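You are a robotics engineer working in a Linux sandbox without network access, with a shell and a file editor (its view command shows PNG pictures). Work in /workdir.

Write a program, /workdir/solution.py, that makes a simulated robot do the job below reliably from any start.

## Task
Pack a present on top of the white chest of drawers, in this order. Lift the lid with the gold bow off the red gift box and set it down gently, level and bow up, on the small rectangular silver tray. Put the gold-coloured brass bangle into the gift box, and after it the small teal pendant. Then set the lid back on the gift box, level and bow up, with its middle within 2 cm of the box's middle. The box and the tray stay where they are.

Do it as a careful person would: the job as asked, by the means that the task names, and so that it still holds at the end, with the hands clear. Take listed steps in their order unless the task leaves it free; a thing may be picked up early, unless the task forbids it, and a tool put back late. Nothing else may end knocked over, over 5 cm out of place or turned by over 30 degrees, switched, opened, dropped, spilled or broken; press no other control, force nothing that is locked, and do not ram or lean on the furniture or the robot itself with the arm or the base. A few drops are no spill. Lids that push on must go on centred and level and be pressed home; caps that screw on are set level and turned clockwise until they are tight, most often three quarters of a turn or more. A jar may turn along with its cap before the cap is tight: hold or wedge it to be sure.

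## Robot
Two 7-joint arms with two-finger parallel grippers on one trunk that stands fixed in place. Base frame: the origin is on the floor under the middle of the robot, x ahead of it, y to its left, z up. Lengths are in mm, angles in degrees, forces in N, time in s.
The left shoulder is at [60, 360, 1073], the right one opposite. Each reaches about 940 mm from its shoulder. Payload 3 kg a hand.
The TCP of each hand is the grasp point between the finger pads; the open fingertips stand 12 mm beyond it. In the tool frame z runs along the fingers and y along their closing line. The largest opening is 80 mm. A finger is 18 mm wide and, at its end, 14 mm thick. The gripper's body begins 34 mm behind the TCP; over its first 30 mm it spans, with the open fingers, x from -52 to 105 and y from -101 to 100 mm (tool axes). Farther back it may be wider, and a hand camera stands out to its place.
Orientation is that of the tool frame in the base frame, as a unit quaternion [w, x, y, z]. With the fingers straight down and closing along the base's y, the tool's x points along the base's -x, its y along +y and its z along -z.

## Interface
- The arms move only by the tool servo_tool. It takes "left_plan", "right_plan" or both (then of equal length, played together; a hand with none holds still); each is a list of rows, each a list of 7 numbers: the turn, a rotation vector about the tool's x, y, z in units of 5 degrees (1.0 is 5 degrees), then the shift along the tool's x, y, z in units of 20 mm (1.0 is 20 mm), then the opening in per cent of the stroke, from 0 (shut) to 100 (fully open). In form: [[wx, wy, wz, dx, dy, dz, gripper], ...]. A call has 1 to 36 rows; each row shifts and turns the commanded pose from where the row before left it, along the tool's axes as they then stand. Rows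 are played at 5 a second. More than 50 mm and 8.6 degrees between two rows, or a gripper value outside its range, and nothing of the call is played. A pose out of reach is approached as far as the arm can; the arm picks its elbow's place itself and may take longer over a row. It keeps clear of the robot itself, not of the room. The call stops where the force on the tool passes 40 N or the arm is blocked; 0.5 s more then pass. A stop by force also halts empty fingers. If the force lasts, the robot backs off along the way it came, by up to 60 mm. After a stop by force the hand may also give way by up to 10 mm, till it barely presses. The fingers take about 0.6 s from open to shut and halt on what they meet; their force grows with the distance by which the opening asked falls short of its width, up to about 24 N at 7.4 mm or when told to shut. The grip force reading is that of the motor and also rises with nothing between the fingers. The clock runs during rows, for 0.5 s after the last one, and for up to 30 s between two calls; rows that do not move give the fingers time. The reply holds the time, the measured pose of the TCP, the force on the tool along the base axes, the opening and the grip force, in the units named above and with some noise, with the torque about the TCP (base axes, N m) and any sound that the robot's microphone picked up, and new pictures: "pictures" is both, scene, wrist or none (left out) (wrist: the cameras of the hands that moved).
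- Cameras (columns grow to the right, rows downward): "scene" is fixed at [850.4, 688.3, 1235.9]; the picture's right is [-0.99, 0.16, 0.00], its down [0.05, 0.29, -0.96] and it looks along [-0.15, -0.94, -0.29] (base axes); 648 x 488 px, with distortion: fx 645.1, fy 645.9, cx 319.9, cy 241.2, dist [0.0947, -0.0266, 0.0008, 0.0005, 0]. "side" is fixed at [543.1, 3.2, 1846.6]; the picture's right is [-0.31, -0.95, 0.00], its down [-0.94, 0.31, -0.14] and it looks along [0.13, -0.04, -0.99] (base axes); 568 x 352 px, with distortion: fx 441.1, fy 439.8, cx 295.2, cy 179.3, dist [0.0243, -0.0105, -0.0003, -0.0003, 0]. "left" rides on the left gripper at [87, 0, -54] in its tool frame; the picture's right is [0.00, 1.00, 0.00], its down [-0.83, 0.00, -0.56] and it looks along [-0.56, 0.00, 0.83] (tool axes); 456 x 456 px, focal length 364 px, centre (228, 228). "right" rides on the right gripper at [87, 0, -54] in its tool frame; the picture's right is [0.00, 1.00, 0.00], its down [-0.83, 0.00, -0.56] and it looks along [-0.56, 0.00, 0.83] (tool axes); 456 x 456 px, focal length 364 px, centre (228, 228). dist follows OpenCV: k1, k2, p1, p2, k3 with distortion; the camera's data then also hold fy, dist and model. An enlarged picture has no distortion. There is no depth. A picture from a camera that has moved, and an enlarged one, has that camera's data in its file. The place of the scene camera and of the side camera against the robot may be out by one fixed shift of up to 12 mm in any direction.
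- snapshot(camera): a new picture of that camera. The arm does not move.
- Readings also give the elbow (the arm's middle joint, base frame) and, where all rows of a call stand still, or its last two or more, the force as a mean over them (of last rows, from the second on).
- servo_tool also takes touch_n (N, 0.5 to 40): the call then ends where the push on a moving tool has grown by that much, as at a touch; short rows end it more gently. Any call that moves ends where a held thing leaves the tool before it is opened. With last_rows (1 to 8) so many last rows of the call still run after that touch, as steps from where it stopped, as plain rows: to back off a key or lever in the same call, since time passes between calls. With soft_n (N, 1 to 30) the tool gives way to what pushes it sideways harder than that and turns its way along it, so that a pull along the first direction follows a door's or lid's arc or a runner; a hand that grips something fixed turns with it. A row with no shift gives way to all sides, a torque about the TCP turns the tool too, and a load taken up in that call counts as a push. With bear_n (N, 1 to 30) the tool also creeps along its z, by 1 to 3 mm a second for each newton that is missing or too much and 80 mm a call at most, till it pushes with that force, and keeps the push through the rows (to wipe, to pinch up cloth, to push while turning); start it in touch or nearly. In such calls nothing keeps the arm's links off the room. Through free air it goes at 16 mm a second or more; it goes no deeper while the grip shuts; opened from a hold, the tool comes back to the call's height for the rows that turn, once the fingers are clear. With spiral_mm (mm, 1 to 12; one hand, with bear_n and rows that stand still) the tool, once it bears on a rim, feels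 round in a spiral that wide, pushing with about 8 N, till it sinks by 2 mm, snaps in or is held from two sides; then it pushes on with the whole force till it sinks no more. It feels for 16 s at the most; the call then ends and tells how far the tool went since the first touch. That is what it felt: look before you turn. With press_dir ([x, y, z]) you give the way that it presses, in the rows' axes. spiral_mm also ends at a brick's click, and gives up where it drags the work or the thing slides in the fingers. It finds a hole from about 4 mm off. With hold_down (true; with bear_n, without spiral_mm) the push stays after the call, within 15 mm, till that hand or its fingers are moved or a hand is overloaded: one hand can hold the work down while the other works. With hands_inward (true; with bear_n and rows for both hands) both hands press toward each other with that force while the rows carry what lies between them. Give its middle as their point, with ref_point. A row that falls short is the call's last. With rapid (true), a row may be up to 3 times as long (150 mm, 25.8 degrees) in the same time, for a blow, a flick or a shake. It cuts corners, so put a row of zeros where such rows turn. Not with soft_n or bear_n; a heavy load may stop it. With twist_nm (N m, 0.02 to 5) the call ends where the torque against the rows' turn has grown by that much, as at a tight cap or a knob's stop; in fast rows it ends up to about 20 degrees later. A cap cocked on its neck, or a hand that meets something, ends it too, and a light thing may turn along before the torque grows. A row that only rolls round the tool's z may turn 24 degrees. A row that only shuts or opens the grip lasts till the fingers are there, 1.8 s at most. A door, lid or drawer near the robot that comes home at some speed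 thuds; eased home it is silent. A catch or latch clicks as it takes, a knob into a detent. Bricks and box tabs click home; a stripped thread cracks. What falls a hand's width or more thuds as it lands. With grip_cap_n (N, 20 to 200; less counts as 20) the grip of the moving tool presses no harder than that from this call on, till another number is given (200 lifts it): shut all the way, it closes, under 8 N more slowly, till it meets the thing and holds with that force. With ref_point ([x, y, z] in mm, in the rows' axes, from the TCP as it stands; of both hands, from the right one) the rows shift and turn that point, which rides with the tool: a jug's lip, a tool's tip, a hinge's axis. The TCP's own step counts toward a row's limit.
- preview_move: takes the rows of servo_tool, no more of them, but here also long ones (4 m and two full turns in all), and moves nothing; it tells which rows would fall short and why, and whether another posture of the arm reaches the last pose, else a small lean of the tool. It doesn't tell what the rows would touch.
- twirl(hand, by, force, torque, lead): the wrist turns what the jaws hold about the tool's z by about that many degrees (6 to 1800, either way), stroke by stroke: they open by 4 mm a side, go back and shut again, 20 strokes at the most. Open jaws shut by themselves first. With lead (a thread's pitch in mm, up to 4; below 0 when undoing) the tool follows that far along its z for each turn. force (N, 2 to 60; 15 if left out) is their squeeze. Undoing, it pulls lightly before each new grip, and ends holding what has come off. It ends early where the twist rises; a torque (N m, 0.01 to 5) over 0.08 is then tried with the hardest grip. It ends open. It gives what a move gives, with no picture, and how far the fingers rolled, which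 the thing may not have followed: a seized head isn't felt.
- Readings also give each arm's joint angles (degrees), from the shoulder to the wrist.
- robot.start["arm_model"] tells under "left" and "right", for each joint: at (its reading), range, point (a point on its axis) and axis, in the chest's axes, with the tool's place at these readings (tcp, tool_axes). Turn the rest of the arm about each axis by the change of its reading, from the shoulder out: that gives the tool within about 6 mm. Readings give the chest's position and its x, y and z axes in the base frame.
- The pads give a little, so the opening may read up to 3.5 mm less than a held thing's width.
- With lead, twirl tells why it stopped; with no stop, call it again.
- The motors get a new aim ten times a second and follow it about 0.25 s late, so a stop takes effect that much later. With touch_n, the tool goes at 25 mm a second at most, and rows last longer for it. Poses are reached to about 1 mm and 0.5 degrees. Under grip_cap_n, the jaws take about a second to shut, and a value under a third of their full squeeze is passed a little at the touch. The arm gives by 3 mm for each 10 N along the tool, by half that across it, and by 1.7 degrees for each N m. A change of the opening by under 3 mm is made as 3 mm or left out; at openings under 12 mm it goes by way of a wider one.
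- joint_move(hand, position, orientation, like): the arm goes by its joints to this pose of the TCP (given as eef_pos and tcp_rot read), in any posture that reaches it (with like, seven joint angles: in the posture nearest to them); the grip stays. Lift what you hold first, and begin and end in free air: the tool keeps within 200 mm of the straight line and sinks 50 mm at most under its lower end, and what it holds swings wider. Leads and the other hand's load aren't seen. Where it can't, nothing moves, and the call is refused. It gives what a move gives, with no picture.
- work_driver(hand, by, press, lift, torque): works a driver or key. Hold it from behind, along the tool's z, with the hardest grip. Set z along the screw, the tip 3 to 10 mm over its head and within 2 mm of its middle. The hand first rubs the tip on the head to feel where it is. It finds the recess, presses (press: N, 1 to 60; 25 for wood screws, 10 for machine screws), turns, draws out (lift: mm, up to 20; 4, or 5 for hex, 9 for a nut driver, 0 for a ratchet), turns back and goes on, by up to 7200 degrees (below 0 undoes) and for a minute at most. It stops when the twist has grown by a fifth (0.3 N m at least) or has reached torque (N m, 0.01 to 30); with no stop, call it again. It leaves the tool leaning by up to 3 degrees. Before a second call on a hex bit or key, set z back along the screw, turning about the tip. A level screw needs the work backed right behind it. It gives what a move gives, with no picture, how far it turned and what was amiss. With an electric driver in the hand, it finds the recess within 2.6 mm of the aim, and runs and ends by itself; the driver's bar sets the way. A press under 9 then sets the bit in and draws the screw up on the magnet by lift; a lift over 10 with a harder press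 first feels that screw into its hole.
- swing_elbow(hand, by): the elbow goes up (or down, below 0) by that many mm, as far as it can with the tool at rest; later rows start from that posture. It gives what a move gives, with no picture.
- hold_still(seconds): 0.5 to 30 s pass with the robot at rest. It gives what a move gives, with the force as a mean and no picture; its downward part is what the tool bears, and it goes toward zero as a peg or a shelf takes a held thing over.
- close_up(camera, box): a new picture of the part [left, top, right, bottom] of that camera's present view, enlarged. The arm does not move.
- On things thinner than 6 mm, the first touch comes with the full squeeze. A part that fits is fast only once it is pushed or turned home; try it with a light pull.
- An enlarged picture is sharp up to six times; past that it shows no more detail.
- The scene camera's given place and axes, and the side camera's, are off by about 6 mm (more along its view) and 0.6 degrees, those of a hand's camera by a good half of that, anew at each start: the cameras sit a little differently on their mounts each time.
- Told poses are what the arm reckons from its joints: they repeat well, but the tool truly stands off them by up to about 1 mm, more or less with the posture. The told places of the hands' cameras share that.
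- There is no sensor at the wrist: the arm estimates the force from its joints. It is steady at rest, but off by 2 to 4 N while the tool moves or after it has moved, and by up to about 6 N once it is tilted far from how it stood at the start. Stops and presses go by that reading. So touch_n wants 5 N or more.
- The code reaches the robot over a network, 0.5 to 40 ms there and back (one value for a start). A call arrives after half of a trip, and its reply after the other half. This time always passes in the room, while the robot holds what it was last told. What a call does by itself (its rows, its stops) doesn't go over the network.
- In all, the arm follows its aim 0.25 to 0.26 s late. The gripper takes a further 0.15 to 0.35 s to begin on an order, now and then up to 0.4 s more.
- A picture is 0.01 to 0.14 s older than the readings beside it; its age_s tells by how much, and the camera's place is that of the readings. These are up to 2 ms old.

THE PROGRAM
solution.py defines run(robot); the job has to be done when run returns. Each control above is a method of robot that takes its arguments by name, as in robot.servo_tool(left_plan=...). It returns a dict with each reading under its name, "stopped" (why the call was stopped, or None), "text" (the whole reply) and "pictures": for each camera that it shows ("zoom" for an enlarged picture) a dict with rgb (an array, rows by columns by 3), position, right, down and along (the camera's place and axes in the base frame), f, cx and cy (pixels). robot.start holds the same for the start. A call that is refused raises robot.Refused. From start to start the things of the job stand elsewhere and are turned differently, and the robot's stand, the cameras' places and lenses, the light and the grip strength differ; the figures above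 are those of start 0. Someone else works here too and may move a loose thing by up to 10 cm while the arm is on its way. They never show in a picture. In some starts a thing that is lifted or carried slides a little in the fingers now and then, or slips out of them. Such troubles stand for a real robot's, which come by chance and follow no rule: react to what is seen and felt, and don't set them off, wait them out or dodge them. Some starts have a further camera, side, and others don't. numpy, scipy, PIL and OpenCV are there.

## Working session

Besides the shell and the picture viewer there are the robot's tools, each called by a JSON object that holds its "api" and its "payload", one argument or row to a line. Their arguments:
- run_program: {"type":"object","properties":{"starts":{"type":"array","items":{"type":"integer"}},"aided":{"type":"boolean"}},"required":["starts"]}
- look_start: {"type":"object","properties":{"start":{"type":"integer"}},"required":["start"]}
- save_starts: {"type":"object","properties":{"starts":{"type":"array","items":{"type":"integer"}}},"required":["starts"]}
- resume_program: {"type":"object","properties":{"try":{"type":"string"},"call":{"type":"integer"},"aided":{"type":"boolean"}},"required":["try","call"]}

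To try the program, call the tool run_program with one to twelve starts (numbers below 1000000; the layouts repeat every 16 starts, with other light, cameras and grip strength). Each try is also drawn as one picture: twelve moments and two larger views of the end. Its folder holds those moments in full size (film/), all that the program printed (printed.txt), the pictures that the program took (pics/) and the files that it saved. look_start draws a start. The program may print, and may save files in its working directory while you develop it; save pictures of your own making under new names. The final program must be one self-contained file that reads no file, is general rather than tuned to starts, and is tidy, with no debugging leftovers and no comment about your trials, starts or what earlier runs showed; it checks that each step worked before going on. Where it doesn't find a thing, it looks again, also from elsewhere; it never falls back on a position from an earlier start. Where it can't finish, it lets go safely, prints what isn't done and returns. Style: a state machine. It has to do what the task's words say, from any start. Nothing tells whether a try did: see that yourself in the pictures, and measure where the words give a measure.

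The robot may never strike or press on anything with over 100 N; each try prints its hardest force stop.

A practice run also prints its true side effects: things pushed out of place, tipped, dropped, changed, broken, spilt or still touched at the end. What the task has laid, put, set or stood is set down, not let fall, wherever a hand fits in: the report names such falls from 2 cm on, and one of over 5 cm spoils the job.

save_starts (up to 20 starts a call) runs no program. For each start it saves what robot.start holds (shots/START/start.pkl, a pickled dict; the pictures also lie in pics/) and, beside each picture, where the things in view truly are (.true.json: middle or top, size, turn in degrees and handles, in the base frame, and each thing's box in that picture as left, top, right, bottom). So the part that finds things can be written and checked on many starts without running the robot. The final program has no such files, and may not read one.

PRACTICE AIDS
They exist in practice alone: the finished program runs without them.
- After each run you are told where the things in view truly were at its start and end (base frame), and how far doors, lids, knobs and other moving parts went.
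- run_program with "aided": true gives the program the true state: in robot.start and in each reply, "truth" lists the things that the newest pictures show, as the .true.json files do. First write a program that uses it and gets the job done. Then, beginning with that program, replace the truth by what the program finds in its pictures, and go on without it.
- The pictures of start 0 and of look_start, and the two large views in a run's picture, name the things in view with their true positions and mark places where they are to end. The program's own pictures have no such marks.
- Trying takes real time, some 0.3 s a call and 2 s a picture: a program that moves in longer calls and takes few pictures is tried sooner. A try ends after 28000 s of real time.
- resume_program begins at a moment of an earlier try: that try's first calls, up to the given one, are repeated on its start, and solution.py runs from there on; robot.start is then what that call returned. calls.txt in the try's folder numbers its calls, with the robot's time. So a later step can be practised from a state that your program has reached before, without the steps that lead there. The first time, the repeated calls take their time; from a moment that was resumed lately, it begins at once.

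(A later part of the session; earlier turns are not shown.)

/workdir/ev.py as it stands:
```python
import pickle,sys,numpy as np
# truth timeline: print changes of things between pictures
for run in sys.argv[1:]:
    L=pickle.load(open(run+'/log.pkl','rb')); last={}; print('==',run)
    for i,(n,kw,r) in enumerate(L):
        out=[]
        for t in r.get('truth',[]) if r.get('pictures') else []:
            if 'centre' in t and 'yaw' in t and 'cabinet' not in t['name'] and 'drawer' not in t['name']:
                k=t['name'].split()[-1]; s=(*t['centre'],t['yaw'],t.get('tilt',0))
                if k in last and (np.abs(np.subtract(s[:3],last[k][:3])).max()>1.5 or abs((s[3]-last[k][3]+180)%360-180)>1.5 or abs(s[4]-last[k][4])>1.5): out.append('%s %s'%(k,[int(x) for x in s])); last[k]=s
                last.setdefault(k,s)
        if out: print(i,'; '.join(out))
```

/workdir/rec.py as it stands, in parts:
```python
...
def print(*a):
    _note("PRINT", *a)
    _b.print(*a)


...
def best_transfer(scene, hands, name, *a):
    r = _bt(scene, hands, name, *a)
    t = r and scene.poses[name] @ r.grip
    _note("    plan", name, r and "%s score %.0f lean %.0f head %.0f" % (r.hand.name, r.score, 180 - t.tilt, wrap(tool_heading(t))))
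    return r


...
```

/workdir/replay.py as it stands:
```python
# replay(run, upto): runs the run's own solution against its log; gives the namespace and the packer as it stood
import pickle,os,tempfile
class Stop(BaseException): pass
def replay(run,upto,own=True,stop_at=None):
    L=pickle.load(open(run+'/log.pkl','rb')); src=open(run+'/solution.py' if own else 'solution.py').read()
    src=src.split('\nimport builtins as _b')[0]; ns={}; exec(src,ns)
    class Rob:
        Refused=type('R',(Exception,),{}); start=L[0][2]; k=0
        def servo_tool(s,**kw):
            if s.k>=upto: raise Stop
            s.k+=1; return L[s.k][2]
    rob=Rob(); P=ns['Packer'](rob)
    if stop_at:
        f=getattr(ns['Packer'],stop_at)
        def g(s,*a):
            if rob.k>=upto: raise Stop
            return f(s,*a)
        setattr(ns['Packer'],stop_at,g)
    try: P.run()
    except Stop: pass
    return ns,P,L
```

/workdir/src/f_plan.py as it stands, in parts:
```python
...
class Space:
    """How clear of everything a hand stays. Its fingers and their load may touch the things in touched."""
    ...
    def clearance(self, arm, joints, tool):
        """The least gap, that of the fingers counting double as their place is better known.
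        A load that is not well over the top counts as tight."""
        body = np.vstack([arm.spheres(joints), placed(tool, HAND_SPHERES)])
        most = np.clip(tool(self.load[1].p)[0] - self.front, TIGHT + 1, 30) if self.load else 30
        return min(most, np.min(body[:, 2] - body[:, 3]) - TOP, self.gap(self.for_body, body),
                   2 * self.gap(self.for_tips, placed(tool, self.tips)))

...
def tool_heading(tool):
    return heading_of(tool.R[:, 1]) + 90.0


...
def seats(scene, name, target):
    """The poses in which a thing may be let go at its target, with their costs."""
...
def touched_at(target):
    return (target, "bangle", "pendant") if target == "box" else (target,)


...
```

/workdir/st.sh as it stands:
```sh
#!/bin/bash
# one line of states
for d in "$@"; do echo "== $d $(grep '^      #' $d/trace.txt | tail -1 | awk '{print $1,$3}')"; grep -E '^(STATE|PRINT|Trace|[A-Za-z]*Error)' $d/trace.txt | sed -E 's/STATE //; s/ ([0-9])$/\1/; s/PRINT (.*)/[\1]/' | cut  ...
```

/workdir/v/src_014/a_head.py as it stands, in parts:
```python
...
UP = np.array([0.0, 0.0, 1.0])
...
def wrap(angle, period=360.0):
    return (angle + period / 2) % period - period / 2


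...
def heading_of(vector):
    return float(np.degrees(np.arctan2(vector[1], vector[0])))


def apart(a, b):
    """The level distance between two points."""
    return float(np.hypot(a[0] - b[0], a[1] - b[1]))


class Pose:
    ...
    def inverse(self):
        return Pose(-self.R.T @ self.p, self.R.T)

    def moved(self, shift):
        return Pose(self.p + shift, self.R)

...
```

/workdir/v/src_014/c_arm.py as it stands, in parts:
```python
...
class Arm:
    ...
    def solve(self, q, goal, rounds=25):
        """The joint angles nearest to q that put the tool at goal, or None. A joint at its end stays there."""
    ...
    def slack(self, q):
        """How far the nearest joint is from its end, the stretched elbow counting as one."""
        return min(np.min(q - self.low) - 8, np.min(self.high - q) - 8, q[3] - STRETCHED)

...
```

{"api": "run_program", "payload": {
  "starts": [64,65,70,71,72,73,76,78,79,67],
  "aided": true
}}

```text
start 64: the program ran to its end; ended at 213 s after 130 calls; force stops 0; side effects: none; picture: runs/017_start64/film.png
truly, at the start (base frame, mm): box lid middle [832.0, -75.0, 892.0], turned -180.0 degrees; silver tray top [903.0, 53.0, 864.0], turned -2.0 degrees; brass bangle middle [630.0, -103.0, 868.0], turned 165.0 degrees; gift box middle [832.0, -75.0, 876.0], turned -180.0 degrees; teal resin pendant middle [905.0, -279.0, 863.0], turned 108.0 degrees; kitchen scale tare button middle [634.0, 225.0, 879.0], slid to -0.0 (shut 0.0, open 2.0); rubber stamp middle [704.0, -300.0, 899.0], turned -90.0 degrees; kitchen scale middle [720.0, 280.0, 869.0], turned -90.0 degrees; ink pad middle [754.0, -420.0, 868.0], turned -90.0 degrees; bottom left small parts cabinet drawer middle [965.0, 96.0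, 1160.0], slid to 0.0 (shut 0.0, open 125.0); middle left small parts cabinet drawer middle [965.0, 96.0, 1257.0], slid to 0.0 (shut 0.0, open 125.0); bottom second small parts cabinet drawer middle [965.0, -1.0, 1160.0], slid to 0.0 (shut 0.0, open 125.0); middle second small parts cabinet drawer middle [965.0, -1.0, 1257.0], slid to 0.0 (shut 0.0, open 125.0)
truly, at the end (base frame, mm): box lid middle [831.0, -75.0, 892.0], turned -180.0 degrees; silver tray top [903.0, 53.0, 864.0], turned -3.0 degrees; brass bangle middle [833.0, -75.0, 872.0], turned 167.0 degrees; gift box middle [832.0, -75.0, 876.0], turned -180.0 degrees; teal resin pendant middle [828.0, -77.0, 867.0], turned 117.0 degrees; rubber stamp middle [704.0, -300.0, 899.0], turned -90.0 degrees; ink pad middle [754.0, -420.0, 868.0], turned -90.0 degrees; kitchen scale tare button middle [634.0, 225.0, 879.0], slid to -0.0 (shut 0.0, open 2.0); kitchen scale middle [720.0, 280.0, 869.0], turned -90.0 degrees; pencil middle [933.0, -424.0, 949.0], turned -29.0 degrees; pen middle [936.0, -455.0, 935.0], turned 29.0 degrees
truly, parts that move: kitchen scale tare button slides from 0 (shut) to 2 (open) mm: -0 at the start, -0 to -0 on the way, -0 at the end; bottom left small parts cabinet drawer slides from 0 (shut) to 125 (open) mm: 0 at the start, 0 to 0 on the way, 0 at the end; middle left small parts cabinet drawer slides from 0 (shut) to 125 (open) mm: 0 at the start, 0 to 0 on the way, 0 at the end; bottom second small parts cabinet drawer slides from 0 (shut) to 125 (open) mm: 0 at the start, 0 to 0 on the way, 0 at the end; middle second small parts cabinet drawer slides from 0 (shut) to 125 (open) mm: 0 at the start, 0 to 0 on the way, 0 at the end; bottom right small parts cabinet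 drawer slides from 0 (shut) to 125 (open) mm: 0 at the start, 0 to 0 on the way, 0 at the end; middle right small parts cabinet drawer slides from 0 (shut) to 125 (open) mm: 0 at the start, 0 to 0 on the way, 0 at the end; bottom third small parts cabinet drawer slides from 0 (shut) to 125 (open) mm: 0 at the start, 0 to 0 on the way, 0 at the end
The present is packed.

start 65: the program ran to its end; ended at 356 s after 214 calls; force stops 0; side effects: none; picture: runs/017_start65/film.png
truly, at the start (base frame, mm): box lid middle [907.0, -75.0, 892.0], turned 180.0 degrees; silver tray top [644.0, 74.0, 864.0], turned -37.0 degrees; brass bangle middle [984.0, -263.0, 868.0], turned 80.0 degrees; gift box middle [907.0, -75.0, 876.0], turned 180.0 degrees; teal resin pendant middle [620.0, -223.0, 863.0], turned 162.0 degrees; kitchen scale tare button middle [634.0, 225.0, 879.0], slid to -0.0 (shut 0.0, open 2.0); silver display tray middle [644.0, 74.0, 864.0], turned -37.0 degrees; kitchen scale middle [720.0, 280.0, 869.0], turned -90.0 degrees; bottom left small parts cabinet drawer middle [965.0, 95.0, 1160.0], slid to 0.0 (shut 0.0, open 125.0); bottom second small parts cabinet drawer middle [965.0, -2.0, 1160.0], slid to 0.0 (shut 0.0, open 125.0); middle left small parts cabinet drawer middle [965.0, 95.0, 1257.0], slid to 0.0 (shut 0.0, open 125.0); middle second small parts cabinet drawer middle [965.0, -2.0, 1257.0], slid to 0.0 (shut 0.0, open 125.0); bottom third small parts cabinet drawer middle [965.0, -99.0, 1160.0], slid to 0.0 (shut 0.0, open 125.0); order card middle [970.0, 200.0, 860.0], turned 180.0 degrees; middle third small parts cabinet drawer middle [965.0, -99.0, 1257.0], slid to 0.0 (shut 0.0, open 125.0); top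 chest drawer middle [741.0, -50.0, 730.0], slid to 0.0 (shut 0.0, open 373.0)
truly, at the end (base frame, mm): box lid middle [907.0, -76.0, 892.0], turned 180.0 degrees; silver tray top [644.0, 74.0, 864.0], turned -37.0 degrees; brass bangle middle [908.0, -75.0, 872.0], turned 75.0 degrees; gift box middle [907.0, -77.0, 876.0], turned 180.0 degrees; teal resin pendant middle [906.0, -78.0, 867.0], turned 143.0 degrees; kitchen scale tare button middle [634.0, 225.0, 879.0], slid to -0.0 (shut 0.0, open 2.0); kitchen scale middle [720.0, 280.0, 869.0], turned -90.0 degrees; rubber stamp middle [779.0, -300.0, 899.0], turned -90.0 degrees; ink pad middle [829.0, -420.0, 868.0], turned -90.0 degrees; pencil middle [933.0, -424.0, 949.0], turned -29.0 degrees; pen middle [936.0, -455.0, 935.0], turned 29.0 degrees
truly, parts that move: kitchen scale tare button slides from 0 (shut) to 2 (open) mm: -0 at the start, -0 to -0 on the way, -0 at the end; bottom left small parts cabinet drawer slides from 0 (shut) to 125 (open) mm: 0 at the start, 0 to 0 on the way, 0 at the end; bottom second small parts cabinet drawer slides from 0 (shut) to 125 (open) mm: 0 at the start, 0 to 0 on the way, 0 at the end; middle left small parts cabinet drawer slides from 0 (shut) to 125 (open) mm: 0 at the start, 0 to 0 on the way, 0 at the end; middle second small parts cabinet drawer slides from 0 (shut) to 125 (open) mm: 0 at the start, 0 to 0 on the way, 0 at the end; bottom third small parts cabinet drawer slides from 0 (shut) to 125 (open) mm: 0 at the start, 0 to 0 on the way, 0 at the end; middle third small parts cabinet drawer slides from 0 (shut) to 125 (open) mm: 0 at the start, 0 to 0 on the way, 0 at the end; top chest drawer slides from 0 (shut) to 373 (open) mm: 0 at the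 start, 0 to 0 on the way, 0 at the end
Setback: the lid stopped short of its seat
Setback: the lid stopped short of its seat
Setback: the lid stopped short of its seat
Setback: the lid stopped short of its seat
Setback: the lid stopped short of its seat
The present is packed.

start 70: the program ran to its end; ended at 256 s after 155 calls; force stops 0; side effects: none; picture: runs/017_start70/film.png
truly, at the start (base frame, mm): box lid middle [807.0, -25.0, 892.0], turned 180.0 degrees; silver tray top [889.0, 117.0, 864.0], turned 101.0 degrees; brass bangle middle [937.0, -270.0, 868.0], turned -102.0 degrees; gift box middle [807.0, -25.0, 876.0], turned 180.0 degrees; teal resin pendant middle [630.0, 21.0, 863.0], turned 42.0 degrees; kitchen scale tare button middle [584.0, 275.0, 879.0], slid to -0.0 (shut 0.0, open 2.0); rubber stamp middle [679.0, -250.0, 899.0], turned -90.0 degrees; kitchen scale middle [670.0, 330.0, 869.0], turned -90.0 degrees; bottom left small parts cabinet drawer middle [915.0, 146.0, 1160.0], slid to 0.0 (shut 0.0, open 125.0); ink pad middle [729.0, -370.0, 868.0], turned -90.0 degrees; middle left small parts cabinet drawer middle [915.0, 146.0, 1257.0], slid to 0.0 (shut 0.0, open 125.0); bottom second small parts cabinet drawer middle [915.0, 49.0, 1160.0], slid to 0.0 (shut 0.0, open 125.0); brass key ring middle [916.0, 49.0, 1230.0], turned 180.0 degrees; middle second small parts cabinet drawer middle [915.0, 49.0, 1257.0], slid to 0.0 (shut 0.0, open 125.0)
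truly, at the end (base frame, mm): box lid middle [807.0, -27.0, 892.0], turned -179.0 degrees; silver tray top [889.0, 117.0, 864.0], turned 101.0 degrees; brass bangle middle [810.0, -29.0, 872.0], turned -94.0 degrees; gift box middle [807.0, -27.0, 876.0], turned -179.0 degrees; teal resin pendant middle [806.0, -27.0, 867.0], turned 67.0 degrees; kitchen scale middle [670.0, 330.0, 869.0], turned -90.0 degrees; kitchen scale tare button middle [584.0, 275.0, 879.0], slid to -0.0 (shut 0.0, open 2.0); ink pad middle [729.0, -370.0, 868.0], turned -90.0 degrees; rubber stamp middle [679.0, -250.0, 899.0], turned -90.0 degrees; pencil middle [883.0, -374.0, 949.0], turned -29.0 degrees; pen middle [886.0, -405.0, 935.0], turned 29.0 degrees; pen middle [909.0, -418.0, 935.0], turned 91.0 degrees; marker pen middle [913.0, -373.0, 931.0], turned 17.0 degrees; pencil middle [938.0, -405.0, 949.0], turned 150.0 degrees; pen pot middle [911.0, -390.0, 909.0], turned -90.0 degrees; pen middle [935.0, -376.0, 935.0], turned -152.0 degrees
truly, parts that move: kitchen scale tare button slides from 0 (shut) to 2 (open) mm: -0 at the start, -0 to -0 on the way, -0 at the end; bottom left small parts cabinet drawer slides from 0 (shut) to 125 (open) mm: 0 at the start, 0 to 0 on the way, 0 at the end; middle left small parts cabinet drawer slides from 0 (shut) to 125 (open) mm: 0 at the start, 0 to 0 on the way, 0 at the end; bottom second small parts cabinet drawer slides from 0 (shut) to 125 (open) mm: 0 at the start, 0 to 0 on the way, 0 at the end; middle second small parts cabinet drawer slides from 0 (shut) to 125 (open) mm: 0 at the start, 0 to 0 on the way, 0 at the end; top left small parts cabinet drawer slides from 0 (shut) to 125 (open) mm: 0 at the start, 0 to 0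 on the way, 0 at the end; bottom right small parts cabinet drawer slides from 0 (shut) to 125 (open) mm: 0 at the start, 0 to 0 on the way, 0 at the end; middle right small parts cabinet drawer slides from 0 (shut) to 125 (open) mm: 0 at the start, 0 to 0 on the way, 0 at the end
The present is packed.

start 71: the program ran to its end; ended at 197 s after 122 calls; force stops 0; side effects: none; picture: runs/017_start71/film.png
truly, at the start (base frame, mm): box lid middle [853.0, -125.0, 892.0], turned 180.0 degrees; silver tray top [675.0, -78.0, 864.0], turned -5.0 degrees; brass bangle middle [856.0, -277.0, 868.0], turned 55.0 degrees; gift box middle [853.0, -125.0, 876.0], turned 180.0 degrees; teal resin pendant middle [633.0, -179.0, 863.0], turned -166.0 degrees; kitchen scale tare button middle [634.0, 175.0, 879.0], slid to -0.0 (shut 0.0, open 2.0); kitchen scale middle [720.0, 230.0, 869.0], turned -90.0 degrees; rubber stamp middle [724.0, -350.0, 899.0], turned -90.0 degrees; silver display tray middle [675.0, -78.0, 864.0], turned -5.0 degrees; bottom left small parts cabinet drawer middle [965.0, 45.0, 1160.0], slid to 0.0 (shut 0.0, open 125.0); middle left small parts cabinet drawer middle [965.0, 45.0, 1257.0], slid to 0.0 (shut 0.0, open 125.0); bottom right small parts cabinet drawer middle [965.0, -246.0, 1160.0], slid to 0.0 (shut 0.0, open 125.0); middle right small parts cabinet drawer middle [965.0, -246.0, 1257.0], slid to 0.0 (shut 0.0, open 125.0); bottom second small parts cabinet drawer middle [965.0, -52.0, 1160.0], slid to 0.0 (shut 0.0, open 125.0); ink pad middle [774.0, -470.0, 868.0], turned -90.0 degrees; brass key ring middle [966.0, -52.0, 1230.0], turned 180.0 degrees
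truly, at the end (base frame, mm): box lid middle [854.0, -125.0, 892.0], turned -179.0 degrees; silver tray top [675.0, -78.0, 864.0], turned -5.0 degrees; brass bangle middle [855.0, -124.0, 872.0], turned 111.0 degrees; gift box middle [853.0, -125.0, 876.0], turned -179.0 degrees; teal resin pendant middle [856.0, -125.0, 867.0], turned -97.0 degrees; rubber stamp middle [724.0, -350.0, 899.0], turned -90.0 degrees; ink pad middle [774.0, -470.0, 868.0], turned -90.0 degrees; kitchen scale middle [720.0, 230.0, 869.0], turned -90.0 degrees; kitchen scale tare button middle [634.0, 175.0, 879.0], slid to -0.0 (shut 0.0, open 2.0); pencil middle [933.0, -474.0, 949.0], turned -29.0 degrees; pen middle [936.0, -505.0, 935.0], turned 29.0 degrees
truly, parts that move: kitchen scale tare button slides from 0 (shut) to 2 (open) mm: -0 at the start, -0 to -0 on the way, -0 at the end; bottom left small parts cabinet drawer slides from 0 (shut) to 125 (open) mm: 0 at the start, 0 to 0 on the way, 0 at the end; middle left small parts cabinet drawer slides from 0 (shut) to 125 (open) mm: 0 at the start, 0 to 0 on the way, 0 at the end; bottom right small parts cabinet drawer slides from 0 (shut) to 125 (open) mm: 0 at the start, 0 to 0 on the way, 0 at the end; middle right small parts cabinet drawer slides from 0 (shut) to 125 (open) mm: 0 at the start, 0 to 0 on the way, 0 at the end; bottom second small parts cabinet drawer slides from 0 (shut) to 125 (open) mm: 0 at the start, 0 to 0 on the way, 0 at the end; bottom third small parts cabinet drawer slides from 0 (shut) to 125 (open) mm: 0 at the start, 0 to 0 on the way, 0 at the end; middle third small parts cabinet drawer slides from 0 (shut) to 125 (open) mm: 0 at the start, 0 to 0 on the way, 0 at the end
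The present is packed.

start 72: the program ran to its end; ended at 209 s after 125 calls; force stops 0; side effects: none; picture: runs/017_start72/film.png
truly, at the start (base frame, mm): box lid middle [906.0, -75.0, 892.0], turned 180.0 degrees; silver tray top [773.0, 36.0, 864.0], turned 113.0 degrees; brass bangle middle [699.0, -156.0, 868.0], turned -146.0 degrees; gift box middle [906.0, -75.0, 876.0], turned 180.0 degrees; teal resin pendant middle [595.0, -45.0, 863.0], turned 125.0 degrees; kitchen scale tare button middle [634.0, 225.0, 879.0], slid to -0.0 (shut 0.0, open 2.0); kitchen scale middle [720.0, 280.0, 869.0], turned -90.0 degrees; rubber stamp middle [777.0, -300.0, 899.0], turned -90.0 degrees; silver display tray middle [773.0, 36.0, 864.0], turned 113.0 degrees; copper jump ring middle [921.0, -89.0, 1230.0], turned -180.0 degrees; silver hook clasp middle [927.0, 103.0, 1230.0], turned -100.0 degrees; bottom right small parts cabinet drawer middle [965.0, -196.0, 1160.0], slid to 0.0 (shut 0.0, open 125.0); middle right small parts cabinet drawer middle [965.0, -196.0, 1257.0], slid to 0.0 (shut 0.0, open 125.0); bottom left small parts cabinet drawer middle [965.0, 96.0, 1160.0], slid to 0.0 (shut 0.0, open 125.0); bottom third small parts cabinet drawer middle [965.0, -98.0, 1160.0], slid to 0.0 (shut 0.0, open 125.0); ink pad middle [827.0, -420.0, 868.0], turned -90.0 degrees
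truly, at the end (base frame, mm): box lid middle [912.0, -75.0, 892.0], turned 176.0 degrees; silver tray top [773.0, 36.0, 864.0], turned 113.0 degrees; brass bangle middle [915.0, -74.0, 872.0], turned -164.0 degrees; gift box middle [911.0, -75.0, 876.0], turned 177.0 degrees; teal resin pendant middle [913.0, -76.0, 867.0], turned 143.0 degrees; kitchen scale tare button middle [634.0, 225.0, 879.0], slid to -0.0 (shut 0.0, open 2.0); kitchen scale middle [720.0, 280.0, 869.0], turned -90.0 degrees; rubber stamp middle [777.0, -300.0, 899.0], turned -90.0 degrees; ink pad middle [827.0, -420.0, 868.0], turned -90.0 degrees; pencil middle [933.0, -424.0, 949.0], turned -29.0 degrees; pen middle [936.0, -455.0, 935.0], turned 29.0 degrees
truly, parts that move: kitchen scale tare button slides from 0 (shut) to 2 (open) mm: -0 at the start, -0 to -0 on the way, -0 at the end; bottom right small parts cabinet drawer slides from 0 (shut) to 125 (open) mm: 0 at the start, 0 to 0 on the way, 0 at the end; middle right small parts cabinet drawer slides from 0 (shut) to 125 (open) mm: 0 at the start, 0 to 0 on the way, 0 at the end; bottom left small parts cabinet drawer slides from 0 (shut) to 125 (open) mm: 0 at the start, 0 to 0 on the way, 0 at the end; bottom third small parts cabinet drawer slides from 0 (shut) to 125 (open) mm: 0 at the start, 0 to 0 on the way, 0 at the end; middle third small parts cabinet drawer slides from 0 (shut) to 125 (open) mm: 0 at the start, 0 to 0 on the way, 0 at the end; middle left small parts cabinet drawer slides from 0 (shut) to 125 (open) mm: 0 at the start, 0 to 0 on the way, 0 at the end; top left small parts cabinet drawer slides from 0 (shut) to 125 (open) mm: 0 at the start, 0 to 0 on the way, 0 at the end
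The present is packed.

start 73: the program ran to its end; ended at 224 s after 135 calls; force stops 0; side effects: none; picture: runs/017_start73/film.png
truly, at the start (base frame, mm): box lid middle [749.0, 31.0, 892.0], turned 180.0 degrees; silver tray top [664.0, 163.0, 864.0], turned 8.0 degrees; brass bangle middle [931.0, -103.0, 868.0], turned -39.0 degrees; gift box middle [749.0, 31.0, 876.0], turned 180.0 degrees; teal resin pendant middle [616.0, 40.0, 863.0], turned 103.0 degrees; rubber stamp middle [620.0, -194.0, 899.0], turned -90.0 degrees; ink pad middle [670.0, -314.0, 868.0], turned -90.0 degrees; kitchen scale tare button middle [584.0, 275.0, 879.0], slid to -0.0 (shut 0.0, open 2.0); kitchen scale middle [670.0, 330.0, 869.0], turned -90.0 degrees; bottom right small parts cabinet drawer middle [915.0, -146.0, 1160.0], slid to 0.0 (shut 0.0, open 125.0); middle left small parts cabinet drawer middle [915.0, 145.0, 1257.0], slid to 0.0 (shut 0.0, open 125.0); bottom left small parts cabinet drawer middle [915.0, 145.0, 1160.0], slid to 0.0 (shut 0.0, open 125.0); middle right small parts cabinet drawer middle [915.0, -146.0, 1257.0], slid to 0.0 (shut 0.0, open 125.0); silver display tray middle [664.0, 163.0, 864.0], turned 8.0 degrees; pencil middle [883.0, -374.0, 949.0], turned -29.0 degrees; bottom third small parts cabinet drawer middle [915.0, -49.0, 1160.0], slid to 0.0 (shut 0.0, open 125.0)
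truly, at the end (base frame, mm): box lid middle [751.0, 32.0, 892.0], turned -178.0 degrees; silver tray top [664.0, 163.0, 864.0], turned 8.0 degrees; brass bangle middle [755.0, 28.0, 872.0], turned -36.0 degrees; gift box middle [751.0, 31.0, 876.0], turned -177.0 degrees; teal resin pendant middle [750.0, 29.0, 867.0], turned 85.0 degrees; kitchen scale middle [670.0, 330.0, 869.0], turned -90.0 degrees; kitchen scale tare button middle [584.0, 275.0, 879.0], slid to -0.0 (shut 0.0, open 2.0); ink pad middle [670.0, -314.0, 868.0], turned -90.0 degrees; rubber stamp middle [620.0, -194.0, 899.0], turned -90.0 degrees; pencil middle [883.0, -374.0, 949.0], turned -29.0 degrees; pen middle [886.0, -405.0, 935.0], turned 29.0 degrees; pen middle [909.0, -418.0, 935.0], turned 91.0 degrees; silver display tray middle [664.0, 163.0, 864.0], turned 8.0 degrees; marker pen middle [913.0, -373.0, 931.0], turned 17.0 degrees; pencil middle [938.0, -406.0, 949.0], turned 150.0 degrees; pen pot middle [910.0, -390.0, 909.0], turned -90.0 degrees
truly, parts that move: kitchen scale tare button slides from 0 (shut) to 2 (open) mm: -0 at the start, -0 to -0 on the way, -0 at the end; bottom right small parts cabinet drawer slides from 0 (shut) to 125 (open) mm: 0 at the start, 0 to 0 on the way, 0 at the end; middle left small parts cabinet drawer slides from 0 (shut) to 125 (open) mm: 0 at the start, 0 to 0 on the way, 0 at the end; bottom left small parts cabinet drawer slides from 0 (shut) to 125 (open) mm: 0 at the start, 0 to 0 on the way, 0 at the end; middle right small parts cabinet drawer slides from 0 (shut) to 125 (open) mm: 0 at the start, 0 to 0 on the way, 0 at the end; bottom third small parts cabinet drawer slides from 0 (shut) to 125 (open) mm: 0 at the start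, 0 to 0 on the way, 0 at the end; middle second small parts cabinet drawer slides from 0 (shut) to 125 (open) mm: 0 at the start, 0 to 0 on the way, 0 at the end; bottom second small parts cabinet drawer slides from 0 (shut) to 125 (open) mm: 0 at the start, 0 to 0 on the way, 0 at the end
The present is packed.

start 76: the program ran to its end; ended at 202 s after 123 calls; force stops 0; side effects: none; picture: runs/017_start76/film.png
truly, at the start (base frame, mm): box lid middle [820.0, -25.0, 892.0], turned 180.0 degrees; silver tray top [730.0, 165.0, 864.0], turned 177.0 degrees; brass bangle middle [588.0, -105.0, 868.0], turned -130.0 degrees; gift box middle [820.0, -25.0, 876.0], turned 180.0 degrees; teal resin pendant middle [940.0, -170.0, 863.0], turned 34.0 degrees; kitchen scale tare button middle [584.0, 275.0, 879.0], slid to -0.0 (shut 0.0, open 2.0); kitchen scale middle [670.0, 330.0, 869.0], turned -90.0 degrees; rubber stamp middle [691.0, -250.0, 899.0], turned -90.0 degrees; silver display tray middle [730.0, 165.0, 864.0], turned 177.0 degrees; ink pad middle [741.0, -370.0, 868.0], turned -90.0 degrees; silver hook clasp middle [877.0, 152.0, 1230.0], turned -100.0 degrees; bottom right small parts cabinet drawer middle [915.0, -146.0, 1160.0], slid to 0.0 (shut 0.0, open 125.0); middle right small parts cabinet drawer middle [915.0, -146.0, 1257.0], slid to 0.0 (shut 0.0, open 125.0); bottom left small parts cabinet drawer middle [915.0, 145.0, 1160.0], slid to 0.0 (shut 0.0, open 125.0); silver hook clasp middle [905.0, 139.0, 1230.0], turned -30.0 degrees; bottom third small parts cabinet drawer middle [915.0, -49.0, 1160.0], slid to 0.0 (shut 0.0, open 125.0)
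truly, at the end (base frame, mm): box lid middle [822.0, -27.0, 892.0], turned -179.0 degrees; silver tray top [730.0, 165.0, 864.0], turned 177.0 degrees; brass bangle middle [822.0, -25.0, 872.0], turned -143.0 degrees; gift box middle [821.0, -28.0, 876.0], turned -179.0 degrees; teal resin pendant middle [819.0, -23.0, 867.0], turned 55.0 degrees; kitchen scale middle [670.0, 330.0, 869.0], turned -90.0 degrees; kitchen scale tare button middle [584.0, 275.0, 879.0], slid to -0.0 (shut 0.0, open 2.0); ink pad middle [741.0, -370.0, 868.0], turned -90.0 degrees; rubber stamp middle [691.0, -250.0, 899.0], turned -90.0 degrees; pencil middle [883.0, -374.0, 949.0], turned -29.0 degrees; pen middle [886.0, -405.0, 935.0], turned 29.0 degrees; pen middle [909.0, -418.0, 935.0], turned 91.0 degrees; marker pen middle [913.0, -373.0, 931.0], turned 17.0 degrees; pencil middle [938.0, -406.0, 949.0], turned 150.0 degrees; pen pot middle [910.0, -390.0, 909.0], turned -90.0 degrees; pen middle [935.0, -376.0, 935.0], turned -152.0 degrees
truly, parts that move: kitchen scale tare button slides from 0 (shut) to 2 (open) mm: -0 at the start, -0 to -0 on the way, -0 at the end; bottom right small parts cabinet drawer slides from 0 (shut) to 125 (open) mm: 0 at the start, 0 to 0 on the way, 0 at the end; middle right small parts cabinet drawer slides from 0 (shut) to 125 (open) mm: 0 at the start, 0 to 0 on the way, 0 at the end; bottom left small parts cabinet drawer slides from 0 (shut) to 125 (open) mm: 0 at the start, 0 to 0 on the way, 0 at the end; bottom third small parts cabinet drawer slides from 0 (shut) to 125 (open) mm: 0 at the start, 0 to 0 on the way, 0 at the end; middle left small parts cabinet drawer slides from 0 (shut) to 125 (open) mm: 0 at the start, 0 to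 0 on the way, 0 at the end; top left small parts cabinet drawer slides from 0 (shut) to 125 (open) mm: 0 at the start, 0 to 0 on the way, 0 at the end; middle second small parts cabinet drawer slides from 0 (shut) to 125 (open) mm: 0 at the start, 0 to 0 on the way, 0 at the end
The present is packed.

start 78: the program ran to its end; ended at 659 s after 246 calls; force stops 0; side effects: none; picture: runs/017_start78/film.png
truly, at the start (base frame, mm): box lid middle [849.0, 13.0, 892.0], turned 180.0 degrees; silver tray top [756.0, 163.0, 864.0], turned 90.0 degrees; brass bangle middle [872.0, 118.0, 868.0], turned 1.0 degrees; gift box middle [849.0, 13.0, 876.0], turned 180.0 degrees; teal resin pendant middle [701.0, -43.0, 863.0], turned 17.0 degrees; kitchen scale tare button middle [684.0, 275.0, 879.0], slid to -0.0 (shut 0.0, open 2.0); silver display tray middle [756.0, 163.0, 864.0], turned 90.0 degrees; rubber stamp middle [720.0, -212.0, 899.0], turned -90.0 degrees; kitchen scale middle [770.0, 330.0, 869.0], turned -90.0 degrees
truly, at the end (base frame, mm): box lid middle [758.0, 163.0, 895.0], turned 162.0 degrees; silver tray top [756.0, 163.0, 864.0], turned 90.0 degrees; brass bangle middle [769.0, 21.0, 868.0], turned -22.0 degrees; gift box middle [907.0, -1.0, 876.0], turned -178.0 degrees; teal resin pendant middle [701.0, -43.0, 863.0], turned 17.0 degrees; kitchen scale tare button middle [684.0, 275.0, 879.0], slid to -0.0 (shut 0.0, open 2.0); ink pad middle [770.0, -332.0, 868.0], turned -90.0 degrees; kitchen scale middle [770.0, 330.0, 869.0], turned -90.0 degrees; rubber stamp middle [720.0, -212.0, 899.0], turned -90.0 degrees
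truly, parts that move: kitchen scale tare button slides from 0 (shut) to 2 (open) mm: -0 at the start, -0 to -0 on the way, -0 at the end; middle left small parts cabinet drawer slides from 0 (shut) to 125 (open) mm: 0 at the start, 0 to 0 on the way, 0 at the end; bottom left small parts cabinet drawer slides from 0 (shut) to 125 (open) mm: 0 at the start, 0 to 0 on the way, 0 at the end; middle second small parts cabinet drawer slides from 0 (shut) to 125 (open) mm: 0 at the start, 0 to 0 on the way, 0 at the end; bottom second small parts cabinet drawer slides from 0 (shut) to 125 (open) mm: 0 at the start, 0 to 0 on the way, 0 at the end; bottom third small parts cabinet drawer slides from 0 (shut) to 125 (open) mm: 0 at the start, 0 to 0 on the way, 0 at the end; top chest drawer slides from 0 (shut) to 373 (open) mm: 0 at the start, 0 to 0 on the way, 0 at the end; second chest drawer slides from 0 (shut) to 373 (open) mm: 0 at the start, 0 to 0 on the way, 0 at the end
Not done: the bangle into the box; the pendant into the box; the lid onto the box

start 79: the program ran to its end; ended at 231 s after 135 calls; force stops 0; side effects: none; picture: runs/017_start79/film.png
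truly, at the start (base frame, mm): box lid middle [848.0, -75.0, 892.0], turned 180.0 degrees; silver tray top [644.0, 58.0, 864.0], turned 56.0 degrees; brass bangle middle [954.0, -328.0, 868.0], turned 112.0 degrees; gift box middle [848.0, -75.0, 876.0], turned 180.0 degrees; teal resin pendant middle [631.0, -100.0, 863.0], turned 10.0 degrees; kitchen scale tare button middle [634.0, 225.0, 879.0], slid to -0.0 (shut 0.0, open 2.0); bottom left small parts cabinet drawer middle [965.0, 95.0, 1160.0], slid to 0.0 (shut 0.0, open 125.0); middle left small parts cabinet drawer middle [965.0, 95.0, 1257.0], slid to 0.0 (shut 0.0, open 125.0); rubber stamp middle [719.0, -300.0, 899.0], turned -90.0 degrees; kitchen scale middle [720.0, 280.0, 869.0], turned -90.0 degrees; silver display tray middle [644.0, 58.0, 864.0], turned 56.0 degrees; top left small parts cabinet drawer middle [965.0, 95.0, 1354.0], slid to 0.0 (shut 0.0, open 125.0); bottom second small parts cabinet drawer middle [965.0, -2.0, 1160.0], slid to 0.0 (shut 0.0, open 125.0); middle second small parts cabinet drawer middle [965.0, -2.0, 1257.0], slid to 0.0 (shut 0.0, open 125.0); top second small parts cabinet drawer middle [965.0, -2.0, 1354.0], slid to 0.0 (shut 0.0, open 125.0); ink pad middle [769.0, -420.0, 868.0], turned -90.0 degrees
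truly, at the end (base frame, mm): box lid middle [782.0, -113.0, 892.0], turned -177.0 degrees; silver tray top [644.0, 58.0, 864.0], turned 56.0 degrees; brass bangle middle [781.0, -113.0, 872.0], turned 108.0 degrees; gift box middle [783.0, -113.0, 876.0], turned -177.0 degrees; teal resin pendant middle [776.0, -110.0, 867.0], turned 65.0 degrees; rubber stamp middle [719.0, -300.0, 899.0], turned -90.0 degrees; ink pad middle [769.0, -420.0, 868.0], turned -90.0 degrees; kitchen scale tare button middle [634.0, 225.0, 879.0], slid to -0.0 (shut 0.0, open 2.0); kitchen scale middle [720.0, 280.0, 869.0], turned -90.0 degrees; pencil middle [933.0, -424.0, 949.0], turned -29.0 degrees; pen middle [936.0, -455.0, 935.0], turned 29.0 degrees
truly, parts that move: kitchen scale tare button slides from 0 (shut) to 2 (open) mm: -0 at the start, -0 to -0 on the way, -0 at the end; bottom left small parts cabinet drawer slides from 0 (shut) to 125 (open) mm: 0 at the start, 0 to 0 on the way, 0 at the end; middle left small parts cabinet drawer slides from 0 (shut) to 125 (open) mm: 0 at the start, 0 to 0 on the way, 0 at the end; top left small parts cabinet drawer slides from 0 (shut) to 125 (open) mm: 0 at the start, 0 to 0 on the way, 0 at the end; bottom second small parts cabinet drawer slides from 0 (shut) to 125 (open) mm: 0 at the start, 0 to 0 on the way, 0 at the end; middle second small parts cabinet drawer slides from 0 (shut) to 125 (open) mm: 0 at the start, 0 to 0 on the way, 0 at the end; top second small parts cabinet drawer slides from 0 (shut) to 125 (open) mm: 0 at the start, 0 to 0 on the way, 0 at the end; bottom right small parts cabinet drawer slides from 0 (shut) to 125 (open) mm: 0 at the start, 0 to 0 on the way, 0 at the end
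The present is packed.

start 67: the program ran to its end; ended at 271 s after 161 calls; force stops 0; side effects: none; picture: runs/017_start67/film.png
truly, at the start (base frame, mm): box lid middle [799.0, -73.0, 892.0], turned 180.0 degrees; silver tray top [749.0, 65.0, 864.0], turned -170.0 degrees; brass bangle middle [834.0, -181.0, 868.0], turned -166.0 degrees; gift box middle [799.0, -73.0, 876.0], turned 180.0 degrees; teal resin pendant middle [668.0, -106.0, 863.0], turned -39.0 degrees; kitchen scale tare button middle [634.0, 175.0, 879.0], slid to -0.0 (shut 0.0, open 2.0); kitchen scale middle [720.0, 230.0, 869.0], turned -90.0 degrees; silver display tray middle [749.0, 65.0, 864.0], turned -170.0 degrees; rubber stamp middle [670.0, -298.0, 899.0], turned -90.0 degrees; silver hook clasp middle [927.0, 52.0, 1230.0], turned -100.0 degrees; bottom left small parts cabinet drawer middle [965.0, 45.0, 1160.0], slid to 0.0 (shut 0.0, open 125.0); ink pad middle [720.0, -418.0, 868.0], turned -90.0 degrees; middle left small parts cabinet drawer middle [965.0, 45.0, 1257.0], slid to 0.0 (shut 0.0, open 125.0); bottom second small parts cabinet drawer middle [965.0, -52.0, 1160.0], slid to 0.0 (shut 0.0, open 125.0); order card middle [970.0, 150.0, 860.0], turned 180.0 degrees; order card middle [970.0, 290.0, 860.0], turned 180.0 degrees
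truly, at the end (base frame, mm): box lid middle [848.0, -34.0, 892.0], turned 179.0 degrees; silver tray top [749.0, 65.0, 864.0], turned -170.0 degrees; brass bangle middle [851.0, -36.0, 872.0], turned -115.0 degrees; gift box middle [849.0, -34.0, 876.0], turned 179.0 degrees; teal resin pendant middle [853.0, -34.0, 867.0], turned -65.0 degrees; ink pad middle [720.0, -418.0, 868.0], turned -90.0 degrees; rubber stamp middle [670.0, -298.0, 899.0], turned -90.0 degrees; kitchen scale middle [720.0, 230.0, 869.0], turned -90.0 degrees; kitchen scale tare button middle [634.0, 175.0, 879.0], slid to -0.0 (shut 0.0, open 2.0); pencil middle [933.0, -474.0, 949.0], turned -29.0 degrees; pen middle [936.0, -505.0, 935.0], turned 29.0 degrees
truly, parts that move: kitchen scale tare button slides from 0 (shut) to 2 (open) mm: -0 at the start, -0 to -0 on the way, -0 at the end; bottom left small parts cabinet drawer slides from 0 (shut) to 125 (open) mm: 0 at the start, 0 to 0 on the way, 0 at the end; middle left small parts cabinet drawer slides from 0 (shut) to 125 (open) mm: 0 at the start, 0 to 0 on the way, 0 at the end; bottom second small parts cabinet drawer slides from 0 (shut) to 125 (open) mm: 0 at the start, 0 to 0 on the way, 0 at the end; bottom right small parts cabinet drawer slides from 0 (shut) to 125 (open) mm: 0 at the start, 0 to 0 on the way, 0 at the end; middle right small parts cabinet drawer slides from 0 (shut) to 125 (open) mm: 0 at the start, 0 to 0 on the way, 0 at the end; bottom third small parts cabinet drawer slides from 0 (shut) to 125 (open) mm: 0 at the start, 0 to 0 on the way, 0 at the end; middle third small parts cabinet drawer slides from 0 (shut) to 125 (open) mm: 0 at the start, 0 to 0 on the way, 0 at the end
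The present is packed.
```

```bash
cd /workdir; ./st.sh runs/017_start{65,67,70,78,79}; python3 ev.py runs/017_start78 | grep box; grep -E 'plan |STATE carry' runs/017_start78/trace.txt | uniq -c | head -14; awk '/STATE carry 3/,/STATE finish/' runs/017_start65/trace.txt | grep -E 'STOP|truth|still_held|locate box' | python3 -c "
import sys,re
for l in sys.stdin:
    if 'truth' in l:
        T=eval(l.split('truth')[1]); print('      T',[(t[0],t[1],t[2]) for t in T if t[0] in('lid','box')])
    else: print(l[:130].rstrip())
" | head -34
```

```text
== runs/017_start65 #214 t=356
survey0 OK0 choose0 approach1 draw_nearer1 OK1 OK2 choose2 approach3 grasp3 carry3 set_down3 [Setback: the lid stopped short of its seat] recover3 carry3 set_down3 [Setback: the lid stopped short of its seat] recover3 carry3 set_down3 [Setback: the lid stopped short of its seat] recover3 carry3 set_down3 [Setback: the lid stopped short of its seat] recover3 carry3 set_down3 [Setback: the lid stopped short of its seat] recover3 carry3 set_aside3 survey3 OK3 choose3 finish3 [The present is packed.] 
== runs/017_start67 #161 t=271
survey0 OK0 choose0 approach1 grasp1 carry1 set_aside1 survey1 OK1 OK2 OK3 choose3 finish3 [The present is packed.] 
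== runs/017_start70 #155 t=256
survey0 OK0 choose0 approach1 choose1 approach1 draw_nearer1 OK1 choose1 approach2 OK2 OK3 choose3 finish3 [The present is packed.] 
== runs/017_start78 #246 t=660
survey0 OK0 choose0 approach1 grasp1 carry1 set_aside1 survey1 choose1 approach1 grasp1 carry1 set_aside1 survey1 choose1 approach1 choose1 approach1 choose1 approach1 grasp1 carry1 set_aside1 survey1 choose1 approach1 draw_nearer1 choose1 approach1 choose1 approach1 draw_nearer1 choose1 approach1 choose1 approach1 grasp1 carry1 set_aside1 survey1 choose1 give_up1 [Not done: the bangle into the box; the pendant into the box; the lid onto the box] 
== runs/017_start79 #135 t=231
survey0 OK0 choose0 approach1 draw_nearer1 choose1 approach1 grasp1 carry1 carry1 set_down1 check1 OK2 OK3 choose3 finish3 [The present is packed.] 
31 lid [851, 13, 933, -178, 1]; box [851, 13, 876, -179, 0]
59 bangle [775, 42, 917, -35, 0]; box [907, -1, 876, -178, 0]; card [1020, 250, 860, 180, 0]
      1     plan lid left score 26 lean 30 head 3
      1 STATE carry 0
      1     plan bangle left score 9 lean 20 head 15
      1 STATE carry 1
      1     plan bangle right score -16 lean 50 head 5
     16     plan bangle None
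      1 STATE carry 1
      1     plan bangle left score -18 lean 50 head 7
      4     plan bangle None
      1     plan bangle left score -34 lean 50 head 15
      1     plan bangle left score -44 lean 50 head 15
      1     plan bangle left score -27 lean 50 head 7
      1     plan bangle left score -34 lean 50 head 15
      1     plan bangle left score -44 lean 50 head 15
      T [('lid', [814.0, -88.0, 931.0], -172.0), ('box', [907.0, -78.0, 876.0], -180.0)]
    still_held True held [-31.1  -0.   42.2]   nfit 1 [814.2, -87.5, 905.4] yaw 8.2 tilt 2.4 1.00 0.46
    locate box -> [908.0, -76.7, 860.0] yaw 0.4 tilt 0.0   nfit 2 [908.0, -76.7, 860.7] yaw 0.4 tilt 0.0 0.99 0.82 | [908.0, -76.7
      T [('lid', [906.0, -78.0, 934.0], -180.0), ('box', [907.0, -78.0, 876.0], -180.0)]
    still_held True held [-31.1  -0.1  42.1]   nfit 1 [907.8, -77.2, 908.6] yaw 0.4 tilt 0.2 1.00 0.46
      #127 r t=226 n=36 [903.6, -75.5, 942.7] op 15.1 F[0, 1, 1] q[29, 62, -17, 57, -7, 25, -148] STOP stopped in row 12 (right ha
      T [('lid', [906.0, -77.0, 917.0], 180.0), ('box', [907.0, -78.0, 876.0], -180.0)]
    still_held True held [-30.9   0.3  42.2]   nfit 1 [907.9, -77.3, 890.6] yaw -0.2 tilt 0.7 0.99 0.42
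      T [('lid', [811.0, -77.0, 934.0], -180.0), ('box', [907.0, -78.0, 876.0], -180.0)]
    still_held True held [-31.    0.4  42.1]   nfit 1 [812.9, -76.4, 907.6] yaw 0.0 tilt 0.4 1.00 0.44
    locate box -> [907.9, -76.8, 860.0] yaw 0.1 tilt 0.0   nfit 2 [907.9, -76.8, 860.7] yaw 0.1 tilt 0.0 0.96 0.79 | [907.9, -76.8
      T [('lid', [908.0, -77.0, 932.0], 180.0), ('box', [907.0, -78.0, 876.0], -180.0)]
    still_held True held [-33.1  -0.   44. ]   nfit 1 [909.0, -76.4, 905.7] yaw -0.4 tilt 0.7 1.00 0.46
      #135 r t=236 n=36 [905.1, -76.4, 945.6] op 15.1 F[-1, 1, 1] q[28, 61, -15, 57, -7, 24, -149] STOP stopped in row 11 (right h
      T [('lid', [907.0, -77.0, 917.0], -180.0), ('box', [907.0, -78.0, 876.0], -180.0)]
    still_held True held [-33.2   0.3  44. ]   nfit 1 [909.3, -76.6, 891.1] yaw 0.0 tilt 0.7 0.99 0.43
      T [('lid', [810.0, -78.0, 934.0], -180.0), ('box', [907.0, -78.0, 876.0], -180.0)]
    still_held True held [-33.2   0.2  44. ]   nfit 1 [812.1, -76.8, 908.8] yaw 0.3 tilt 0.1 1.00 0.47
    locate box -> [907.9, -76.6, 860.0] yaw 0.2 tilt 0.0   nfit 2 [907.9, -76.6, 860.7] yaw 0.2 tilt 0.0 0.99 0.80 | [907.9, -76.6
      T [('lid', [905.0, -77.0, 933.0], -180.0), ('box', [907.0, -78.0, 876.0], -180.0)]
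    still_held True held [-33.2   0.2  44.1]   nfit 1 [907.3, -76.7, 907.5] yaw 0.3 tilt 0.4 1.00 0.46
      #143 r t=246 n=36 [902.7, -76.0, 947.1] op 15.1 F[-1, 1, 4] q[28, 60, -14, 59, -9, 23, -148] STOP stopped in row 10 (right h
      T [('lid', [905.0, -76.0, 918.0], -180.0), ('box', [907.0, -78.0, 876.0], -180.0)]
    still_held True held [-33.1   0.1  44.1]   nfit 1 [907.0, -75.8, 892.4] yaw 0.3 tilt 0.4 1.00 0.43
      T [('lid', [813.0, -77.0, 934.0], 180.0), ('box', [907.0, -78.0, 876.0], -180.0)]
    still_held True held [-33.2   0.2  44.1]   nfit 1 [814.6, -76.5, 908.2] yaw -0.2 tilt 0.3 1.00 0.47
    locate box -> [908.4, -76.6, 860.0] yaw 0.2 tilt 0.0   nfit 2 [908.4, -76.6, 860.4] yaw 0.2 tilt 0.0 0.92 0.73 | [908.4, -76.6
      T [('lid', [909.0, -77.0, 934.0], -180.0), ('box', [907.0, -78.0, 876.0], -180.0)]
    still_held True held [-33.1   0.1  44.1]   nfit 1 [910.5, -76.1, 908.2] yaw 0.3 tilt 0.4 1.00 0.46
      #151 r t=256 n=36 [906.0, -76.1, 947.0] op 15.1 F[-1, 0, 2] q[27, 61, -14, 57, -10, 25, -148] STOP stopped in row 10 (right
      T [('lid', [909.0, -77.0, 918.0], -180.0), ('box', [907.0, -78.0, 876.0], -180.0)]
    still_held True held [-33.2  -0.1  44. ]   nfit 1 [910.2, -76.3, 892.1] yaw 0.4 tilt 0.3 1.00 0.43
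      T [('lid', [810.0, -77.0, 933.0], 180.0), ('box', [907.0, -78.0, 876.0], -180.0)]
    still_held True held [-33.2   0.   43.9]   nfit 1 [811.7, -76.6, 907.4] yaw 0.1 tilt 0.7 1.00 0.49
```

```bash
cd /workdir; export OMP_NUM_THREADS=1; grep -v '^        truth' runs/017_start78/trace.txt | awk '/STATE grasp 1/{n++} n==2||n==3' | grep -E 'STATE (grasp|carry|set_as)|still_held|locate box' | cut -c1-150 | head; grep -B3 'STATE carry 1' runs/017_start78/trace.txt | grep '#' | cut -c1-140; cat > t22.py <<'EOF'
from replay import *
import sys
ns,P,log=replay('runs/017_start78',int(sys.argv[1]),stop_at='carry')
globals().update(ns)
sc=P.scene; h=P.hand; print(h.name,h.joints,P.held.p,sc.poses['box'],apart(sc.poses['box'].p,h.arm.shoulder))
sp=Space(sc,33,touched_at('box'),('bangle',P.held))
for short in (0,12,24):
  out=[]
  for seat,c in seats(sc,'bangle','box'):
    t=seat.moved(UP*short)@P.held.inverse(); ask=wrap(tool_heading(t)-heading_of(t.p-h.arm.shoulder))
    if abs(ask)<14:
        r=[]
        q=h.joints
        for p in (t.moved(UP*(44-short)),t):
            q=h.arm.solve(q,p) if q is not None else None
            r.append('None' if q is None else 'q4 %.0f sl %.0f cl %.0f'%(q[3],h.arm.slack(q),sp.clearance(h.arm,q,p)))
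        print(short,'%.0f lean %.0f'%(ask,180-t.tilt),r)
EOF

```

```text
STATE grasp 1
    still_held True held [-8.9  0.3 10.3]   nfit 1 [744.6, 24.4, 886.4] yaw 19.3 tilt 14.3 0.80 0.35
STATE carry 1
STATE set_aside 1
    locate box -> [908.6, 1.0, 860.0] yaw 2.5 tilt 0.0   nfit 62 [837.2, 131.6, 860.0] yaw 72.1 tilt 0.0 0.09 1.00 | [838.2, 134.8, 860.0] yaw 72.3 ti
STATE grasp 1
    still_held True held [-12.3  -1.6  15.4]   nfit 2 [773.3, 22.5, 880.7] yaw 60.8 tilt 11.3 0.55 0.33 | [773.3, 24.1, 881.2] yaw 62.9 tilt 23.1 0.72
STATE carry 1
STATE set_aside 1
    locate box -> [909.1, 0.3, 860.0] yaw 2.7 tilt 0.0   nfit 62 [837.6, 131.5, 860.0] yaw 72.0 tilt 0.0 0.08 1.00 | [838.6, 134.7, 860.0] yaw 72.2 ti
      #56 l t=97 n=1 [872.0, 118.6, 898.5] op 32.5 F[-3, 1, -1] q[18, 62, 1, 51, -14, 51, -140] PIC 
      #94 r t=193 n=1 [742.4, 24.5, 899.8] op 33.0 F[0, -1, 0] q[29, 43, -1, 89, -89, 17, -76] PIC 
      #145 l t=360 n=1 [770.6, 18.9, 900.1] op 33.5 F[-2, -1, -1] q[28, 60, 16, 60, -73, 78, -61] PIC 
      #222 r t=617 n=1 [648.5, 99.0, 898.8] op 32.6 F[0, -1, 1] q[26, 38, 13, 98, -29, 21, -151] PIC 
```

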